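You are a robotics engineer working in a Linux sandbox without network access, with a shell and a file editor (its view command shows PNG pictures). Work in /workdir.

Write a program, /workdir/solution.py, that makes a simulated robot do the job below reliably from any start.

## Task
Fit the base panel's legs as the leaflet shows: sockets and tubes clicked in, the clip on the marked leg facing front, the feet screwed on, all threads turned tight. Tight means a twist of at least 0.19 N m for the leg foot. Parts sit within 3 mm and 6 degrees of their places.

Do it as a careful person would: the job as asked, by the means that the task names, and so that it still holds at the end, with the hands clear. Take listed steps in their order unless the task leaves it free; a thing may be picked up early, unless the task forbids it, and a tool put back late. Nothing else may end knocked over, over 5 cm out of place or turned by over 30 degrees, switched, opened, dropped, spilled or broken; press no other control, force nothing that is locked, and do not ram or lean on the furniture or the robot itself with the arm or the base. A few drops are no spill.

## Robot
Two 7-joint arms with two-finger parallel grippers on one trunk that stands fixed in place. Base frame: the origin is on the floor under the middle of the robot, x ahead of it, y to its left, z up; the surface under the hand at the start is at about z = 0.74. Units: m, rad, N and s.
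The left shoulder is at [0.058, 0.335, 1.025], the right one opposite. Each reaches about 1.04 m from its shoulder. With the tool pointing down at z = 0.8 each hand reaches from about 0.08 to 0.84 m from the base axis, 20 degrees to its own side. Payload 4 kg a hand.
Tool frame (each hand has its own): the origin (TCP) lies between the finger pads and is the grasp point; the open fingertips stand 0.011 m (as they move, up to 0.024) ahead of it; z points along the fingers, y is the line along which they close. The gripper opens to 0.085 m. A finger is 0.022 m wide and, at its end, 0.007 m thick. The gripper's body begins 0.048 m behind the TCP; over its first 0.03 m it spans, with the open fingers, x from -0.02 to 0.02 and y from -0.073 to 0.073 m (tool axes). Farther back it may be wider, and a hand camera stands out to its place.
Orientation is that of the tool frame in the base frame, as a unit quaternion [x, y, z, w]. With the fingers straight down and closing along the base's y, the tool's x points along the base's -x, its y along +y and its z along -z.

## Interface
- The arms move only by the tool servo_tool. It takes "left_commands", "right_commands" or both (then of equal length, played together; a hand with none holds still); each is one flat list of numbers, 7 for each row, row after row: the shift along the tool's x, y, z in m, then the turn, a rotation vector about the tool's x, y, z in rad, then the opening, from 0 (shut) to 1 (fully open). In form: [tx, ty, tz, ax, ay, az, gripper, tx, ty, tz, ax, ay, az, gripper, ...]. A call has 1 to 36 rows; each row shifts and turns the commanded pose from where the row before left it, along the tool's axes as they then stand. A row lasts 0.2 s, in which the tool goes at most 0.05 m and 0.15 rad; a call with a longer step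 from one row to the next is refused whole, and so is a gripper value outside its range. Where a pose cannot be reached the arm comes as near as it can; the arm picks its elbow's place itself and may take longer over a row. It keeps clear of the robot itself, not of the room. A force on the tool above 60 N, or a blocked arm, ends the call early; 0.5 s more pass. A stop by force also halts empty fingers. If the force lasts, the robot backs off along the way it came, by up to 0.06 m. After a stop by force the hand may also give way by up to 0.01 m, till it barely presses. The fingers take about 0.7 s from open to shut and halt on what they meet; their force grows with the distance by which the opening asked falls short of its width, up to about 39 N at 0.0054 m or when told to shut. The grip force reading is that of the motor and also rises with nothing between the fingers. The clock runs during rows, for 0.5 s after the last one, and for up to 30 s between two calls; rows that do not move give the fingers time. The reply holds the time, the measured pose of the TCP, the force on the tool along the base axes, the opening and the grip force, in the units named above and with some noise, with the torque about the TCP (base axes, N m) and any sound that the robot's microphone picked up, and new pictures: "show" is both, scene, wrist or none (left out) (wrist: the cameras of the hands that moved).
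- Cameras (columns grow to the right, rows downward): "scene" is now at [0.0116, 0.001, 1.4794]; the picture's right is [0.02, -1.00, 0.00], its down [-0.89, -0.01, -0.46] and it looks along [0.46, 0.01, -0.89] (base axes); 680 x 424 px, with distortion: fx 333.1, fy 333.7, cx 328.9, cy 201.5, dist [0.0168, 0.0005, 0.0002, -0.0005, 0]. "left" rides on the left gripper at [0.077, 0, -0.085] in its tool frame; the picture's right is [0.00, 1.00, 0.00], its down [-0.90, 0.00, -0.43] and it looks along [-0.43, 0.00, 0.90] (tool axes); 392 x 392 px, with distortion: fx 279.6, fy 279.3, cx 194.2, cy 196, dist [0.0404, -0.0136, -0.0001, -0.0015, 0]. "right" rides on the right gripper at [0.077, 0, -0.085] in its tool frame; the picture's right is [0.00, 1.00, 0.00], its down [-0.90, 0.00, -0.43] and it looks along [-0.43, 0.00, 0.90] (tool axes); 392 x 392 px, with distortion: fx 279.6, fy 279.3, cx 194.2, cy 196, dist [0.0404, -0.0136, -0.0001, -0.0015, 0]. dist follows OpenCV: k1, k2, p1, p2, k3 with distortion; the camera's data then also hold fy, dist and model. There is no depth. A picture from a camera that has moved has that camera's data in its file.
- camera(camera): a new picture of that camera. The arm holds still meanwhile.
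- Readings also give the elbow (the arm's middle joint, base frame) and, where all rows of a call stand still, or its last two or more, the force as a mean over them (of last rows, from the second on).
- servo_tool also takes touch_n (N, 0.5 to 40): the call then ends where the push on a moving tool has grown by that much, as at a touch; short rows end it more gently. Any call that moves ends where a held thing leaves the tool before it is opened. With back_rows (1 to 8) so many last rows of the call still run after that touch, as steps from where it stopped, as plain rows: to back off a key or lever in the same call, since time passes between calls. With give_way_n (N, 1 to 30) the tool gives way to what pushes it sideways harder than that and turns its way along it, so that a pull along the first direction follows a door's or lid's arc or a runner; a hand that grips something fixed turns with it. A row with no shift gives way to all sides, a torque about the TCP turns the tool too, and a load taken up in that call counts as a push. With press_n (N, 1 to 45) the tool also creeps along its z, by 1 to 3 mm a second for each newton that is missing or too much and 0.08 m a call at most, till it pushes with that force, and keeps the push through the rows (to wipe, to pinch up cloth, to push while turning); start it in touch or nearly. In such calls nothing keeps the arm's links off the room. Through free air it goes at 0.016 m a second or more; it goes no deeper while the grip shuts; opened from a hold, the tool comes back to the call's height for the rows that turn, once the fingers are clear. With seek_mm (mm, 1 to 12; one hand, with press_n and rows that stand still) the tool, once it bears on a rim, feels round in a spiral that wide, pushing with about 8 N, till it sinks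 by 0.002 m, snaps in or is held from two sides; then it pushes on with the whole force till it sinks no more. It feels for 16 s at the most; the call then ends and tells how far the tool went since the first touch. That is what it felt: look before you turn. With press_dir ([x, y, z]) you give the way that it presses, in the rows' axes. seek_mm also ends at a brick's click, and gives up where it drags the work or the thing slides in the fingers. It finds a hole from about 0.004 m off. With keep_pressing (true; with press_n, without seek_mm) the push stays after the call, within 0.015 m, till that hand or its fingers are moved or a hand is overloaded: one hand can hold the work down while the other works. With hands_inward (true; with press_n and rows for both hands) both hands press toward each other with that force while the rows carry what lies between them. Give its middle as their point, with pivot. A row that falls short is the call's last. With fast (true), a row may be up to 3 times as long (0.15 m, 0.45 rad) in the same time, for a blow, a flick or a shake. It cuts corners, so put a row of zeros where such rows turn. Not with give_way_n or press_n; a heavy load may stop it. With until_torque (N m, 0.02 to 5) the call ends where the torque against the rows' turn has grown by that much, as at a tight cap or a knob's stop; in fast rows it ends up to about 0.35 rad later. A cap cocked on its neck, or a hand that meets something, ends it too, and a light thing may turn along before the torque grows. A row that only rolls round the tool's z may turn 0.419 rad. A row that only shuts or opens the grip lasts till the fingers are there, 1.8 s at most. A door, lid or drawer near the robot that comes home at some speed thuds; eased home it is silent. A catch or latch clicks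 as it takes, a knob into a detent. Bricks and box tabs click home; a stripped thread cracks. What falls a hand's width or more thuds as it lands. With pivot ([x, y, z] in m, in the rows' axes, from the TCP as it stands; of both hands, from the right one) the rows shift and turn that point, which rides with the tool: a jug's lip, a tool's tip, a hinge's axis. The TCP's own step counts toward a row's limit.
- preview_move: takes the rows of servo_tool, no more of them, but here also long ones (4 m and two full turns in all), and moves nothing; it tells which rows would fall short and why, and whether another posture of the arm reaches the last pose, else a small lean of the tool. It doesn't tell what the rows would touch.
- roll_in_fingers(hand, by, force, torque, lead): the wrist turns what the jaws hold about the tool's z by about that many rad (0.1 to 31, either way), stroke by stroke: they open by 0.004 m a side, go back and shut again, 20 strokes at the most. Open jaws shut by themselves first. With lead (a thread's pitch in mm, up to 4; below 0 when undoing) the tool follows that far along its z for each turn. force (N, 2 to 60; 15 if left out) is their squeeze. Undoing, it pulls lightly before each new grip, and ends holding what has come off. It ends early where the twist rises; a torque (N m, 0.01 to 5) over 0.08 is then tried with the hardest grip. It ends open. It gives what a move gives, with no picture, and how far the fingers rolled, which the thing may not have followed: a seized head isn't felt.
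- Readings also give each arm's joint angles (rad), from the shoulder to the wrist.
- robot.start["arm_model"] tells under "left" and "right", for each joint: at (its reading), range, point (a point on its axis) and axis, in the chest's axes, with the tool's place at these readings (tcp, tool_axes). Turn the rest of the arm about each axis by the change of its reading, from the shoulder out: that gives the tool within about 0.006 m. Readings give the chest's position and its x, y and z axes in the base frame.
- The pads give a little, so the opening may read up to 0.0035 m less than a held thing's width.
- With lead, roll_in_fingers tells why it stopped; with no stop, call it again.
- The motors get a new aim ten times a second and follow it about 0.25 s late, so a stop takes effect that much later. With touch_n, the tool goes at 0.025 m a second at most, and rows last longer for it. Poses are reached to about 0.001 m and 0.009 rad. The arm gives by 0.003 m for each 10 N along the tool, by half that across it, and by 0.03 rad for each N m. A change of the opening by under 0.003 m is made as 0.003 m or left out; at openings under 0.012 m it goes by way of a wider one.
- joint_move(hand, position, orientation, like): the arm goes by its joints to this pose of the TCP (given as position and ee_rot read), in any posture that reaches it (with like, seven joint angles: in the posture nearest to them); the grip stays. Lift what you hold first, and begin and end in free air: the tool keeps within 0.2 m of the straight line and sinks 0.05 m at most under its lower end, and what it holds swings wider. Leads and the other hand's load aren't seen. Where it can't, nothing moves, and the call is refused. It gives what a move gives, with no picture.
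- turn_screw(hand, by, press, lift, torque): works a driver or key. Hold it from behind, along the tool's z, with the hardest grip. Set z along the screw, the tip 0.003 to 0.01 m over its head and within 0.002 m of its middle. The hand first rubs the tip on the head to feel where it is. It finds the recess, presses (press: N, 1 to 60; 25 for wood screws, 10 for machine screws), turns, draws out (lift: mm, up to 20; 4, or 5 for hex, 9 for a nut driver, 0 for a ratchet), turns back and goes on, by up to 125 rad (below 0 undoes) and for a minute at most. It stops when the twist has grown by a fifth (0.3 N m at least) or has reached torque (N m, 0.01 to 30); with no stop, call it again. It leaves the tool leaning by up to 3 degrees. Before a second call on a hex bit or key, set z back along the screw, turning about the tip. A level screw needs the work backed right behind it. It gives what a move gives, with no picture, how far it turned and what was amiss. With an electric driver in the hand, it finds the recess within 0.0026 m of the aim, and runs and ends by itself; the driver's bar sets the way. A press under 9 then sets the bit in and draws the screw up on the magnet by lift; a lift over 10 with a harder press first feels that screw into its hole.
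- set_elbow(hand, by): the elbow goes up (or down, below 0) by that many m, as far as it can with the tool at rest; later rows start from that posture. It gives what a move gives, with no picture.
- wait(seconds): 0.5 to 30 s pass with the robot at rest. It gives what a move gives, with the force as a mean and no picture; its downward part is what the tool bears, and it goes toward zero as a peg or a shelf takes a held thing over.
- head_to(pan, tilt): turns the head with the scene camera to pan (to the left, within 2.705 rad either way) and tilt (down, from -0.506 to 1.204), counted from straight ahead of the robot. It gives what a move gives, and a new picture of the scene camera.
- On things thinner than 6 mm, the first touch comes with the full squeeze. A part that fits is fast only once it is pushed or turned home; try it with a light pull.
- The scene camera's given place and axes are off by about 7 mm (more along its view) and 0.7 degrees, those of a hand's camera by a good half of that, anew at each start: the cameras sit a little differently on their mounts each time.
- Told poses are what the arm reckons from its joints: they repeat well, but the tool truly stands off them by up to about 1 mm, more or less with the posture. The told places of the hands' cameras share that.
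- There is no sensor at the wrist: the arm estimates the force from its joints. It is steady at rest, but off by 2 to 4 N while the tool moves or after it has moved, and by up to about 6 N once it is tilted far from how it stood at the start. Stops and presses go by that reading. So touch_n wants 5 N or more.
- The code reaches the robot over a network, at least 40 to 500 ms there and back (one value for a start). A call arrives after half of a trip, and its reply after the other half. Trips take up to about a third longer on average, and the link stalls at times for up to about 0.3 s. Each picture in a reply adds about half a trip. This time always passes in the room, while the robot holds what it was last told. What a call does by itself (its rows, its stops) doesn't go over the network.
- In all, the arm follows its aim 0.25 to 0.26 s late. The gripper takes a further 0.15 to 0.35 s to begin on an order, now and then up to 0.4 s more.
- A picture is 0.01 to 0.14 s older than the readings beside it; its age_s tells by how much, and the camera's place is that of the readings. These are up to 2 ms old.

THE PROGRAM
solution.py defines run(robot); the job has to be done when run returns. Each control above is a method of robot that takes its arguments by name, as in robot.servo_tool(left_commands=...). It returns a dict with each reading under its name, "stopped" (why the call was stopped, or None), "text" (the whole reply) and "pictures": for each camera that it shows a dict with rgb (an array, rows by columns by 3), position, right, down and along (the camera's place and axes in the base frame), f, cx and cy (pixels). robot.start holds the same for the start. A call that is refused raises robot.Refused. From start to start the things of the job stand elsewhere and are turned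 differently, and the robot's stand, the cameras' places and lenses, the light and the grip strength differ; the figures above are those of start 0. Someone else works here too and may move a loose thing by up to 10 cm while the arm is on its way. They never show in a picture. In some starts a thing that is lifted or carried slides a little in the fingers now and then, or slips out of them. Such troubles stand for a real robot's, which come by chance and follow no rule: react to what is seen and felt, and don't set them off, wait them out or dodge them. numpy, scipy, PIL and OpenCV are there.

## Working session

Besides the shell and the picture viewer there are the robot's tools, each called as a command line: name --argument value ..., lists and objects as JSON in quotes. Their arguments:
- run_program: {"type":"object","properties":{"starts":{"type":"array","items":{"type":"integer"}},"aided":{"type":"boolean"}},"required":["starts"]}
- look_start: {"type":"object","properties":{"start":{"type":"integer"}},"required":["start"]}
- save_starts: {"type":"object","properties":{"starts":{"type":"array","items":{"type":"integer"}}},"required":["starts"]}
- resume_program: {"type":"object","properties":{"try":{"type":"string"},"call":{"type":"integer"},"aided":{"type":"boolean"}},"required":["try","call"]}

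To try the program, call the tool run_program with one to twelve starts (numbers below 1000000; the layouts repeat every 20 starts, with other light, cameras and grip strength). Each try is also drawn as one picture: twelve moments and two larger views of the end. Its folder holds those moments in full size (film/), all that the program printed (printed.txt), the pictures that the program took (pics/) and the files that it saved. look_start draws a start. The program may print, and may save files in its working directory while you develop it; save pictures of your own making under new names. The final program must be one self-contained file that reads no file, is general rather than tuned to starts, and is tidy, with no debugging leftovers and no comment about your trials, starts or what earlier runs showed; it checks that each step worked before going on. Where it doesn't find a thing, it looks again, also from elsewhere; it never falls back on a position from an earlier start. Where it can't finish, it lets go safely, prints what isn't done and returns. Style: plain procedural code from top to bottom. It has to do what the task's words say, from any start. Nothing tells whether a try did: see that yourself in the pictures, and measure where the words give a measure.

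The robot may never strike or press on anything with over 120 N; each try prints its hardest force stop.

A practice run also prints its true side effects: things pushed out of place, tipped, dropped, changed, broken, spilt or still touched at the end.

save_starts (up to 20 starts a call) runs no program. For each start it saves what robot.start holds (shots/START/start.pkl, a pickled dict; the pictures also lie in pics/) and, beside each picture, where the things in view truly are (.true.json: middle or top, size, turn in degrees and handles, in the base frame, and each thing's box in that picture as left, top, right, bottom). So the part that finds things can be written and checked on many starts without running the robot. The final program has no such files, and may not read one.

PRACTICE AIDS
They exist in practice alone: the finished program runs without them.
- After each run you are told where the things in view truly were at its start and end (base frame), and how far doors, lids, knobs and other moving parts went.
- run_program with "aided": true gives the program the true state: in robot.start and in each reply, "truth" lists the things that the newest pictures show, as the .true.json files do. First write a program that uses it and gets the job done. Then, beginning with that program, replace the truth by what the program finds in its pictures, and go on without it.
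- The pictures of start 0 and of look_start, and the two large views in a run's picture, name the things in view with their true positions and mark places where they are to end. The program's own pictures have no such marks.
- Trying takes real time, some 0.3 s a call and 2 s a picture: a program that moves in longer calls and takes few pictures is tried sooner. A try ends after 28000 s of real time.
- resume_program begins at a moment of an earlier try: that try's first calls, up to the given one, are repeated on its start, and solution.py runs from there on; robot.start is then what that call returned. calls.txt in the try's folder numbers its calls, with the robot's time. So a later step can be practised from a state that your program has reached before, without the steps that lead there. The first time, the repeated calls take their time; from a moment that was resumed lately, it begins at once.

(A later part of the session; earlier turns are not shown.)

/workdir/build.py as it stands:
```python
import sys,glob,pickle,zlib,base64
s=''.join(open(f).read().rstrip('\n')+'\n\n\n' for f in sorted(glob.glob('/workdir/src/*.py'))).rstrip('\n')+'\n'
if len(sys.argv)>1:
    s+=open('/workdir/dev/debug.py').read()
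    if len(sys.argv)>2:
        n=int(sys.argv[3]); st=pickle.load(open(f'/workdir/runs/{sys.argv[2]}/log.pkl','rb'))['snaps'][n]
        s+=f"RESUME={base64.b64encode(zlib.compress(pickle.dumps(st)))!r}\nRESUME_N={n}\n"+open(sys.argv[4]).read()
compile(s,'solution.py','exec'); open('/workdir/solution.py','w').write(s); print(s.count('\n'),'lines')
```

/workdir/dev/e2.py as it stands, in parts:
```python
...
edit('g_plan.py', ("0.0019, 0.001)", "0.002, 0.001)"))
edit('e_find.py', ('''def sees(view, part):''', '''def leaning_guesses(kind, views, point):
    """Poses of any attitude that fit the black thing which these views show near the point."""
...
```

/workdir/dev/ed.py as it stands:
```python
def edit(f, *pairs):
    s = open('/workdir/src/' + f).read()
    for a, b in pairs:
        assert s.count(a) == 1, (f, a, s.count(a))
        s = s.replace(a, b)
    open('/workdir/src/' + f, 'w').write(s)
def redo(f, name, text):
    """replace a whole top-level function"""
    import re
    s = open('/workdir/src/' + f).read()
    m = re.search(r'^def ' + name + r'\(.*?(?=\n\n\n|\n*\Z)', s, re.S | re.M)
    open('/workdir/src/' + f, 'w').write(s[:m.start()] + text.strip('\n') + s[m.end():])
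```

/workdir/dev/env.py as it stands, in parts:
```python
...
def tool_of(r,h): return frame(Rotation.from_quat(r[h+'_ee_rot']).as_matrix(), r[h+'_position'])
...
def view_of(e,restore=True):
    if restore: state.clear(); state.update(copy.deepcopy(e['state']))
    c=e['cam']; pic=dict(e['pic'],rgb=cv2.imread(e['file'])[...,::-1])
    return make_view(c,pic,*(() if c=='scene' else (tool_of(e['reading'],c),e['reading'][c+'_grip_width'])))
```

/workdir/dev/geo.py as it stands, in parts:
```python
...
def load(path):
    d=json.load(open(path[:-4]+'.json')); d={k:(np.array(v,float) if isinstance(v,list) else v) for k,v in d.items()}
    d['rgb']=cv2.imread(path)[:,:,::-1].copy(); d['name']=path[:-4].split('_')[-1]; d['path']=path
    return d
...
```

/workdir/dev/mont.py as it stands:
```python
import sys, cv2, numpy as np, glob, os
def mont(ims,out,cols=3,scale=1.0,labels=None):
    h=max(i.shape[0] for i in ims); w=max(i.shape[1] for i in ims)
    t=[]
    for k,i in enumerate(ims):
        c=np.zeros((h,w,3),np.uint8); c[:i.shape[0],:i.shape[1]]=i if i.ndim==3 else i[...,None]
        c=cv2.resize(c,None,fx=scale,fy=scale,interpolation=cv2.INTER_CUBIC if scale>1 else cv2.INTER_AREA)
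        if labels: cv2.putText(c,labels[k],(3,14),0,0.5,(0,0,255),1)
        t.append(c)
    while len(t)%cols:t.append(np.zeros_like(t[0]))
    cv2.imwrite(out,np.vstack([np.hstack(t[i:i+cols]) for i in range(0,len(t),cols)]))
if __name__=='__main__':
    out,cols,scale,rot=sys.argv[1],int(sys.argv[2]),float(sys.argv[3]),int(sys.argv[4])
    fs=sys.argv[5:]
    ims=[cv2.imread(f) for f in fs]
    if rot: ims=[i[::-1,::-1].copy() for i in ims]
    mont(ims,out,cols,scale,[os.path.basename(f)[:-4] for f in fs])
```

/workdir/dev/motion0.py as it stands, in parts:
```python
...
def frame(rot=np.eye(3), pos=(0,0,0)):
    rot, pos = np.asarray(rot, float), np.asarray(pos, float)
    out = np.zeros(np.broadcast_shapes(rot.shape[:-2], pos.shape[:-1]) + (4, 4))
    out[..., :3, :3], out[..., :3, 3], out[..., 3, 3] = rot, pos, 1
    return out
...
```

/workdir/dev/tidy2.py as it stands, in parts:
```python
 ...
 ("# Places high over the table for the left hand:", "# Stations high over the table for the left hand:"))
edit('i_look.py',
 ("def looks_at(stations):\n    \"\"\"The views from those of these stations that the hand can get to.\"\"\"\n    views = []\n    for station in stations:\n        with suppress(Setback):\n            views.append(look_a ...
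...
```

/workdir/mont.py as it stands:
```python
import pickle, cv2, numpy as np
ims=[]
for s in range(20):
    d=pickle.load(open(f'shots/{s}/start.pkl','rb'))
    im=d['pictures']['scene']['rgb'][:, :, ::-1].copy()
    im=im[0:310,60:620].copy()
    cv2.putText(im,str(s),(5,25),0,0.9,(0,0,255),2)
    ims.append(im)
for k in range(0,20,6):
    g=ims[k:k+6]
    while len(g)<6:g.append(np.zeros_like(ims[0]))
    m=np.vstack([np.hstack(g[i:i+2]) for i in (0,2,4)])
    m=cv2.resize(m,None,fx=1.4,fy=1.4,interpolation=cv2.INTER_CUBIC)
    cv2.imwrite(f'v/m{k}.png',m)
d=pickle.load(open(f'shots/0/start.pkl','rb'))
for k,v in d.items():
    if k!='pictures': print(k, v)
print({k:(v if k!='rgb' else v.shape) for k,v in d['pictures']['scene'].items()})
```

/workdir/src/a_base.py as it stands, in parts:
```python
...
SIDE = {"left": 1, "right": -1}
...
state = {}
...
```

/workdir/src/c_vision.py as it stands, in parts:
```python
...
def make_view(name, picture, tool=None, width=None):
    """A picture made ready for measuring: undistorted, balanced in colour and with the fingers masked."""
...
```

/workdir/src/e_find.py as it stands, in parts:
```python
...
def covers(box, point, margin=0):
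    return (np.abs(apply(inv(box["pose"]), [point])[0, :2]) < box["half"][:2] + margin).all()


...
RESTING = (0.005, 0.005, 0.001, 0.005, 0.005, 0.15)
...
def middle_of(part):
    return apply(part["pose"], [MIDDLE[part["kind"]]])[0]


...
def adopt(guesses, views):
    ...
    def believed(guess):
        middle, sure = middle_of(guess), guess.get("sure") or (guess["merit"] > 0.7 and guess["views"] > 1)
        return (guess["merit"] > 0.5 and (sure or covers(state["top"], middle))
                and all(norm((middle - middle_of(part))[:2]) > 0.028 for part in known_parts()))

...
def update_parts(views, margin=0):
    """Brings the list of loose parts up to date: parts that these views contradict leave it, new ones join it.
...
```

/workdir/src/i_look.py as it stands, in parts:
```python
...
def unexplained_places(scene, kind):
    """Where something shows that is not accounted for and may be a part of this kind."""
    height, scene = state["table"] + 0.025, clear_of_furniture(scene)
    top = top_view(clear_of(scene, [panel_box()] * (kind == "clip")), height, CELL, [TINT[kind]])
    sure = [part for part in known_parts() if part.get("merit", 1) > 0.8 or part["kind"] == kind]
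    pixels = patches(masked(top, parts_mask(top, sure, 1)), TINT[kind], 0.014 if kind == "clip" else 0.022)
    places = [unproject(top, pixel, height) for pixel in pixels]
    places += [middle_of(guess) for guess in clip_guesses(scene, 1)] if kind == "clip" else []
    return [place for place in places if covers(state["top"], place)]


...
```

resume_program --try "051_start138" --call 499 --aided true

```text
start 138: the program ran to its end; ended at 1544 s after 67 calls; force stops 0; side effects: none; picture: runs/054_start138/film.png
truly, at the start (base frame, m): unit base panel middle [0.458, -0.004, 0.749], turned -92.0 degrees; leg clip middle [0.567, 0.396, 0.751], turned -98.0 degrees; leg socket middle [0.359, 0.333, 0.761], turned -94.0 degrees; leg tube middle [0.539, 0.228, 0.79], turned -103.0 degrees; leg foot middle [0.324, -0.271, 0.767], turned -88.0 degrees; leg socket middle [0.353, 0.249, 0.761], turned -94.0 degrees; leg tube middle [0.572, -0.244, 0.756], turned 168.0 degrees; leg foot middle [0.348, -0.476, 0.764], turned 22.0 degrees; leg socket middle [0.444, 0.327, 0.761], turned -94.0 degrees; leg tube middle [0.562, 0.288, 0.79], turned -81.0 degrees; leg foot middle [0.731, -0.302, 0.764], turned -80.0 degrees; leg socket middle [0.438, 0.243, 0.761], turned -94.0 degrees; leg tube middle [0.566, -0.317, 0.756], turned 0.0 degrees; leg foot middle [0.572, -0.444, 0.764], turned -41.0 degrees; socket board middle [0.399, 0.288, 0.746], turned -94.0 degrees; foot board middle [0.368, -0.312, 0.752], turned -88.0 degrees
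truly, at the end (base frame, m): unit base panel middle [0.458, -0.004, 0.749], turned -92.0 degrees; leg socket middle [0.363, -0.136, 0.767], turned -92.0 degrees; leg tube middle [0.363, -0.136, 0.813], turned 132.0 degrees; leg foot middle [0.324, -0.271, 0.767], turned -88.0 degrees; leg socket middle [0.553, 0.127, 0.767], turned -92.0 degrees; leg tube middle [0.543, -0.142, 0.813], turned 171.0 degrees; leg foot middle [0.348, -0.476, 0.764], turned 22.0 degrees; leg socket middle [0.374, 0.134, 0.767], turned 88.0 degrees; leg tube middle [0.553, 0.127, 0.813], turned 29.0 degrees; leg foot middle [0.731, -0.302, 0.764], turned -80.0 degrees; leg socket middle [0.543, -0.142, 0.767], turned -92.0 degrees; leg tube middle [0.374, 0.134, 0.813], turned 68.0 degrees; leg foot middle [0.572, -0.444, 0.764], turned -41.0 degrees; leaflet middle [0.736, 0.035, 0.873], turned -91.0 degrees; foot board middle [0.368, -0.312, 0.752], turned -88.0 degrees
Setback: no tube is in sight and in reach.
Traceback (most recent call last):
  File "solution.py", line 2149, in run
    resumed()
    ~~~~~~~^^
  File "solution.py", line 2175, in resumed
    work()
    ~~~~^^
  File "solution.py", line 2016, in work
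    kind = (undone() or ["clip"])[0]
            ~~~~~~^^
  File "solution.py", line 2174, in <lambda>
    globals()['undone'] = lambda: _und() if 'tube' in _und() else 1 / 0
                                                                  ~~^~~
ZeroDivisionError: division by zero

fitted 8 t 1543.5 calls 347
```

```bash
cd /workdir && grep -v "^ *[0-9]* *[0-9.]*    \|panel d\| seat \|hover" runs/054_start138/trace.txt | cut -c1-220 | head -30; sed -n 180,200p runs/051_start138/calls.txt | tr '\n' ';'; ls runs/051_start138/pics | grep png | sort -n | awk -F_ '$1>185 && $1<225' | tr '\n' ' '
```

```text
 280 1364.7 ===== tube loose cffff cpu 1
 280 1364.7 !! fit_next no tube is in sight and in reach
 280 1364.7 back_off
 280 1364.7 survey
 281 1364.7 standing tube 1 scene None true z 0.813 yaw -136.0
 291 1399.3 examine tube [0.665 0.571 0.765] [('tube', np.float64(0.71), 'err [ 0.2  0.9 -0.7] tilt 90.0/90')] true (array([0.682, 0.59 , 0.757]), 90)
 291 1399.3 surveyed tube [([0.682, 0.591, 0.756], np.float64(0.71), 90)] true [([0.682, 0.59, 0.757], 90)]
 291 1399.3 ===== tube loose cfffft cpu 8
 291 1399.3 take left [0.6822 0.5909 0.7563] tilt 90 leg None cost 5.5
 293 1411.5 locate 1 merit 0.81 err [-0.4  0.5 -0.1] tilt 89.8/90 n 6
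 295 1416.8 locate 2 merit 0.74 err [-0.3  0.7 -0.4] tilt 89.8/90 n 6
 300 1427.3 grip slant 0 lean 90 w 0.0329 f 46.2 [-0.2711 -0.5069 -0.283 ]
 302 1429.4 see_grip d [ 0.6  0.2 -1.2] [-0.1  0.6 -0.4] err [ 0.1  0.4 -1.6] tilt 90.4/90
 302 1429.4 put_down
 307 1443.7 ===== tube loose cfffft cpu 17
 316 1467.8 examine tube [0.52  0.    0.774] [('tube', np.float64(0.88), 'err [-0.2  0.1 -0.9] tilt 89.8/90')] true (array([ 0.525, -0.008,  0.775]), 90)
 316 1467.8 take left [ 0.5248 -0.0079  0.7741] tilt 90 leg None cost 3.9
 318 1479.6 locate 1 merit 0.94 err [-0.1  0.2 -0.9] tilt 90.2/90 n 6
 320 1487.7 locate 2 merit 0.93 err [-0.4  0.2 -0.5] tilt 90.2/90 n 6
 325 1497.1 grip slant 48 lean 42 w 0.0329 f 45.5 [ 0.5889 -0.004  -0.7295]
 327 1499.1 see_grip d [-1.6  0.5  0.9] [-0.  -1.4  0.1] err [-0.7 -0.9  0.2] tilt 88.9/88
 327 1499.1 set_in 1 315
 329 1506.4 see_grip d [-0.2  0.7 -0.4] [-0.1 -0.2  0.1] err [-0.2  0.6 -0.7] tilt 0.0/0
 332 1513.7 set_in -> True h 1.6
 332 1513.7 make_fast
 334 1517.2   off lift/slide 4 [ 2.6 -0.5  2.9] [-0.001 -0.001  0.001] q0 [ 0.972  1.264 -0.421  0.62   1.058  1.614  1.093] q [ 0.986  1.201 -0.412  0.539  1.04   1.707  1.194] model [0.71 0.96 1.71 1.23] [ 0.536 -0.149
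 334 1517.2 grip_standing
 336 1522.8 standing tube 1 left z 2.3 yaw 0.0 true z 0.814 yaw -97.0
 341 1531.6 grip slant 0 lean 0 w 0.0329 f 46.4 [-0.4613 -0.4933  0.4207]
 341 1531.6 click_home
180 430.4 s camera;181 442.1 s servo_tool;182 442.5 s camera;183 445.6 s servo_tool;184 445.9 s camera;185 449.0 s servo_tool;186 450.2 s servo_tool;187 451.4 s servo_tool;188 453.7 s servo_tool;189 455.6 s servo_tool;190 457.6 s servo_tool;191 458.0 s camera;192 460.4 s servo_tool;193 462.3 s servo_tool;194 463.9 s servo_tool;195 471.4 s servo_tool;196 475.8 s joint_move;197 476.2 s camera;198 483.2 s joint_move;199 491.1 s servo_tool;200 491.4 s camera;191_left.png 193_left.png 195_left.png 203_left.png 211_left.png 214_left.png 217_left.png 219_left.png 221_left.png 223_left.png 
```

```bash
cd /workdir && cat > dev/t_slip.py <<'EOF'
import sys,re,glob,pickle,numpy as np
seen=set()
for f in sorted(glob.glob('/workdir/runs/0[2-9]*/trace.txt')):
    L=open(f).read().split('\n'); last=-9; D=None
    for i,l in enumerate(L):
        m=re.match(r'\s*(\d+)\s+(\S+) !! \w+ the (\w+) has slipped',l)
        if m and int(m[1])!=last:
            last=n=int(m[1]); kind=m[3]; key=(f.split('start')[1],n)
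            if key in seen: continue
            seen.add(key)
            where='/'.join(x.split()[3] for x in L[i:i+6] if x.split()[:1]==[m[1]] and '!!' in x)
            D=D or pickle.load(open(f[:-9]+'log.pkl','rb'))
            b=[e for e in D['log'] if e['n']<n and e['cam']!='scene']; a=[e for e in D['log'] if e['n']>n and e['cam']=='scene']; s0=[e for e in D['log'] if e['n']<n and e['cam']=='scene']
            if not(a and b and s0 and a[0]['truth']): continue
            P=lambda e:[np.array(t['centre']) for t in e['truth'] if t['name'].endswith(kind)]
            new=[p for p in P(a[0]) if min(np.linalg.norm(p-q) for q in P(s0[-1]))>0.003 and abs(p[2]-{'socket':.767,'tube':.813,'foot':.865,'clip':.797}[kind])>0.0006]
            h=np.array(b[-1]['reading'][b[-1]['cam']+'_position'])
            print(f.split('/')[-2],kind,where[:34],'dt',round(float(m[2])-b[-1]['reading']['time'],1),'from',h.round(2),'to',[p.round(2).tolist() for p in new])
EOF
python dev/t_slip.py
```

```text
021_start14 socket play/go/set_in/fit_next dt 2.8 from [ 0.49 -0.17  0.83] to [[0.47, -0.24, 0.78]]
021_start15 tube play/go/put_down/fit_next dt 0.9 from [0.52 0.2  0.84] to [[0.48, 0.26, 0.76]]
021_start16 tube play/go/hover/set_in/fit_next dt 5.1 from [ 0.61 -0.26  0.88] to [[0.51, 0.02, 0.78]]
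023_start22 tube play/go/put_down/fit_next dt 6.2 from [ 0.61 -0.26  0.84] to [[0.45, -0.24, 0.76], [0.45, -0.11, 0.77]]
023_start22 tube play/go/hover/set_in/fit_next dt 5.8 from [ 0.43 -0.14  0.86] to [[0.48, 0.18, 0.77]]
023_start22 tube play/go/hover/set_in/fit_next dt 2.4 from [0.49 0.22 0.86] to [[0.5, 0.29, 0.76]]
023_start25 tube play/go/hover/set_in/fit_next dt 2.2 from [0.61 0.27 0.88] to [[0.63, 0.16, 0.76]]
023_start28 tube play/go/put_down/fit_next dt 2.5 from [ 0.63 -0.22  0.84] to [[0.5, -0.26, 0.78]]
023_start28 foot play/go/hover/set_in/fit_next dt 3.2 from [ 0.61 -0.44  0.84] to [[0.61, -0.32, 0.76]]
024_start40 socket play/go/hover/set_in/fit_next dt 10.4 from [ 0.3  -0.02  0.83] to [[0.3, -0.03, 0.78]]
024_start40 clip play/take/fit_next dt 8.8 from [0.3  0.11 0.85] to []
024_start40 clip play/take/fit_next dt 9.0 from [0.3  0.11 0.85] to []
024_start45 tube play/take/fit_next dt 10.9 from [ 0.59 -0.23  0.84] to [[0.59, -0.23, 0.76]]
025_start40 clip play/take/fit_next dt 10.4 from [0.28 0.13 0.86] to [[0.3, 0.12, 0.77]]
025_start40 clip play/go/put_down/fit_next dt 3.2 from [0.27 0.13 0.86] to [[0.38, -0.02, 0.77]]
025_start40 clip play/take/fit_next dt 12.5 from [ 0.52 -0.27  0.84] to [[0.53, -0.3, 0.75]]
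029_start32 socket play/take/fit_next dt 10.8 from [0.37 0.41 0.85] to []
029_start39 socket play/go/hover/set_in/fit_next dt 7.3 from [0.3  0.37 0.88] to [[0.33, -0.03, 0.78]]
029_start39 foot play/go/hover/set_in/fit_next dt 2.8 from [ 0.29 -0.4   0.86] to [[0.32, -0.32, 0.76]]
029_start69 tube play/go/hover/set_in/fit_next dt 5.0 from [0.61 0.39 0.84] to [[0.5, 0.32, 0.76]]
035_start73 socket play/go/hover/set_in/fit_next dt 2.0 from [0.32 0.3  0.88] to [[0.32, 0.3, 0.77]]
035_start73 socket play/go/hover/set_in/fit_next dt 3.3 from [0.32 0.3  0.89] to [[0.48, 0.16, 0.78]]
042_start114 foot play/go/hover/set_in/fit_next dt 2.1 from [ 0.52 -0.53  0.86] to [[0.47, -0.46, 0.76]]
043_start114 tube play/go/hover/set_in/fit_next dt 5.5 from [0.35 0.06 0.88] to [[0.46, -0.06, 0.78]]
049_start130 socket play/go/hover/set_in/fit_next dt 4.4 from [0.36 0.38 0.88] to [[0.41, -0.04, 0.78]]
049_start130 tube play/take/fit_next dt 10.1 from [ 0.5  -0.21  0.84] to [[0.5, -0.21, 0.76]]
049_start130 tube play/go/hover/set_in/fit_next dt 4.9 from [0.67 0.49 0.84] to [[0.63, 0.09, 0.76]]
049_start134 socket play/go/hover/set_in/fit_next dt 5.2 from [0.4  0.22 0.88] to [[0.37, -0.09, 0.78]]
049_start134 socket play/go/hover/set_in/fit_next dt 6.3 from [0.33 0.32 0.88] to [[0.36, -0.11, 0.78]]
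049_start134 socket play/take/fit_next dt 16.7 from [ 0.37 -0.12  0.86] to [[0.37, -0.11, 0.78]]
049_start137 socket play/go/set_in/fit_next dt 2.3 from [0.58 0.12 0.83] to [[0.58, 0.12, 0.78]]
052_start138 socket play/go/hover/set_in/fit_next dt 4.4 from [0.36 0.33 0.88] to [[0.36, -0.09, 0.78]]
```

```bash
cd /workdir/dev && cat > t_off.py <<'EOF'
from env import *
L=load('054_start138'); e0=[e for e in L if e['cam']=='left'][0]; view_of(e0)
def cam(p): return frame(np.array([p['right'],p['down'],p['along']]).T,p['position'])
M=inv(cam(e0['pic']))@tool_of(e0['reading'],'left')
fs=sorted(glob.glob('/workdir/runs/051_start138/pics/*.png'),key=lambda f:int(f.split('/')[-1].split('_')[0]))
def V(f):
    j=json.load(open(f[:-4]+'.json')); c=f.split('_')[-1][:-4]; pic=dict(j,rgb=cv2.imread(f)[...,::-1])
    for k in e0['pic']:
        if k not in pic: pic[k]=j.get('fx') if k=='f' else e0['pic'][k]
    return make_view(c,pic,*(() if c=='scene' else (cam(j)@M,0.085)))
num=lambda f:int(f.split('/')[-1].split('_')[0])
sc=[f for f in fs if 'scene' in f and num(f)>540][:2]; print([num(f) for f in sc])
scene=V(sc[0])
G=[f for f in fs if num(sc[0])<num(f)<num(sc[1])]
high=[f for f in G if json.load(open(f[:-4]+'.json'))['position'][2]>1.08]
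print(len(G),[f.split('/')[-1] for f in high])
_r=refit
def refit(part,views,others,spread=RESTING):
    r=_r(part,views,others,spread)
    if r and r['merit']>0.35 and not covers(state['top'],middle_of(r)): print('  off',r['kind'],middle_of(r).round(3),round(r['merit'],2),r['views'])
    return r
import copy; S=copy.deepcopy(state)
for hand in SIDE:
    state.update(copy.deepcopy(S)); t=time.time()
    update_parts([scene]+[V(f) for f in high if hand in f],margin=(0,0.25))
    print(hand,round(time.time()-t),[(p['kind'],middle_of(p).round(2).tolist(),round(p['merit'],2)) for p in state['loose']])
state.update(copy.deepcopy(S)); print(np.round(unexplained_places(scene,'tube'),2).tolist())
EOF
OPENBLAS_NUM_THREADS=1 python t_off.py 2>&1 | cut -c1-420
```

```text
[559, 722]
67 ['693_left.png', '695_left.png', '697_left.png', '699_left.png', '701_left.png', '703_left.png', '708_right.png', '710_right.png', '712_right.png', '714_right.png', '716_right.png', '718_right.png']
left 3 [('tube', [0.68, 0.59, 0.76], np.float64(0.73)), ('clip', [0.57, 0.4, 0.75], np.float64(0.86)), ('foot', [0.35, -0.48, 0.77], np.float64(0.98)), ('foot', [0.57, -0.44, 0.77], np.float64(0.95)), ('foot', [0.73, -0.3, 0.77], np.float64(0.95)), ('foot', [0.32, -0.27, 0.77], np.float64(0.86))]
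right 5 [('clip', [0.57, 0.4, 0.75], np.float64(0.75)), ('foot', [0.57, -0.44, 0.77], np.float64(0.97)), ('foot', [0.35, -0.48, 0.77], np.float64(0.93)), ('foot', [0.73, -0.3, 0.77], np.float64(0.9)), ('foot', [0.32, -0.27, 0.77], np.float64(0.85))]
[[0.66, 0.57, 0.77], [0.24, 0.57, 0.77], [0.51, 0.57, 0.77], [0.56, 0.57, 0.77], [0.7, 0.57, 0.77], [0.73, 0.57, 0.77], [0.88, 0.57, 0.77], [0.95, 0.57, 0.77], [0.29, 0.57, 0.77], [0.35, 0.57, 0.77], [0.61, 0.57, 0.77], [0.81, 0.57, 0.77], [0.44, 0.57, 0.77], [0.91, 0.57, 0.77], [0.66, 0.54, 0.77], [0.48, 0.57, 0.77], [0.77, 0.57, 0.77], [0.84, 0.57, 0.77]]
```

```bash
cd /workdir/dev && python - <<'EOF'
from ed import *
edit('i_look.py',('if covers(state["top"], place)]','if covers(state["top"], place, -0.02)]'))
edit('e_find.py',('guess["merit"] > 0.7 and guess["views"] > 1','guess["merit"] > 0.6 and guess["views"] > 1'))
s=open('t_off.py').read().replace("import copy; S=","import env; env.refit=refit\nimport copy; S=").replace("r['merit']>0.35","r['merit']>0.2")
open('t_off.py','w').write(s)
EOF
OPENBLAS_NUM_THREADS=1 python t_off.py 2>&1 | cut -c1-200
```

```text
[559, 722]
67 ['693_left.png', '695_left.png', '697_left.png', '699_left.png', '701_left.png', '703_left.png', '708_right.png', '710_right.png', '712_right.png', '714_right.png', '716_right.png', '718_right.png'
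  off tube [0.683 0.591 0.757] 0.73 2
  off tube [0.279 0.59  0.755] 0.4 3
  off tube [0.279 0.59  0.755] 0.4 3
  off tube [0.318 0.583 0.759] 0.36 3
  off tube [0.349 0.583 0.758] 0.37 3
  off tube [0.405 0.582 0.759] 0.37 4
  off tube [0.424 0.582 0.759] 0.43 4
  off tube [0.424 0.582 0.759] 0.43 4
  off tube [0.424 0.591 0.754] 0.45 4
  off tube [0.427 0.582 0.759] 0.45 4
  off tube [0.427 0.582 0.759] 0.45 4
  off tube [0.426 0.582 0.759] 0.44 4
  off tube [0.456 0.586 0.756] 0.3 3
  off tube [0.488 0.583 0.756] 0.32 2
  off foot [0.733 0.579 0.762] 0.21 3
  off foot [0.733 0.579 0.762] 0.21 3
  off tube [0.753 0.586 0.756] 0.58 2
  off foot [0.741 0.579 0.762] 0.26 3
  off tube [0.446 0.587 0.756] 0.28 3
  off tube [0.43  0.59  0.754] 0.44 4
left 3 [('tube', [0.68, 0.59, 0.76], np.float64(0.73)), ('clip', [0.57, 0.4, 0.75], np.float64(0.86)), ('foot', [0.35, -0.48, 0.77], np.float64(0.98)), ('foot', [0.57, -0.44, 0.77], np.float64(0.95)),
  off tube [0.681 0.59  0.756] 0.68 1
right 5 [('clip', [0.57, 0.4, 0.75], np.float64(0.75)), ('foot', [0.57, -0.44, 0.77], np.float64(0.97)), ('foot', [0.35, -0.48, 0.77], np.float64(0.93)), ('foot', [0.73, -0.3, 0.77], np.float64(0.9)),
[[0.66, 0.54, 0.77]]
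```

```bash
cd /workdir && sed -i 's/guess\["merit"\] > 0.6 and guess\["views"\]/guess["merit"] > 0.65 and guess["views"]/' src/e_find.py && python build.py && python dev/lint.py && python build.py d
```

```text
2058 lines
[]
unused ['run']
2165 lines
```

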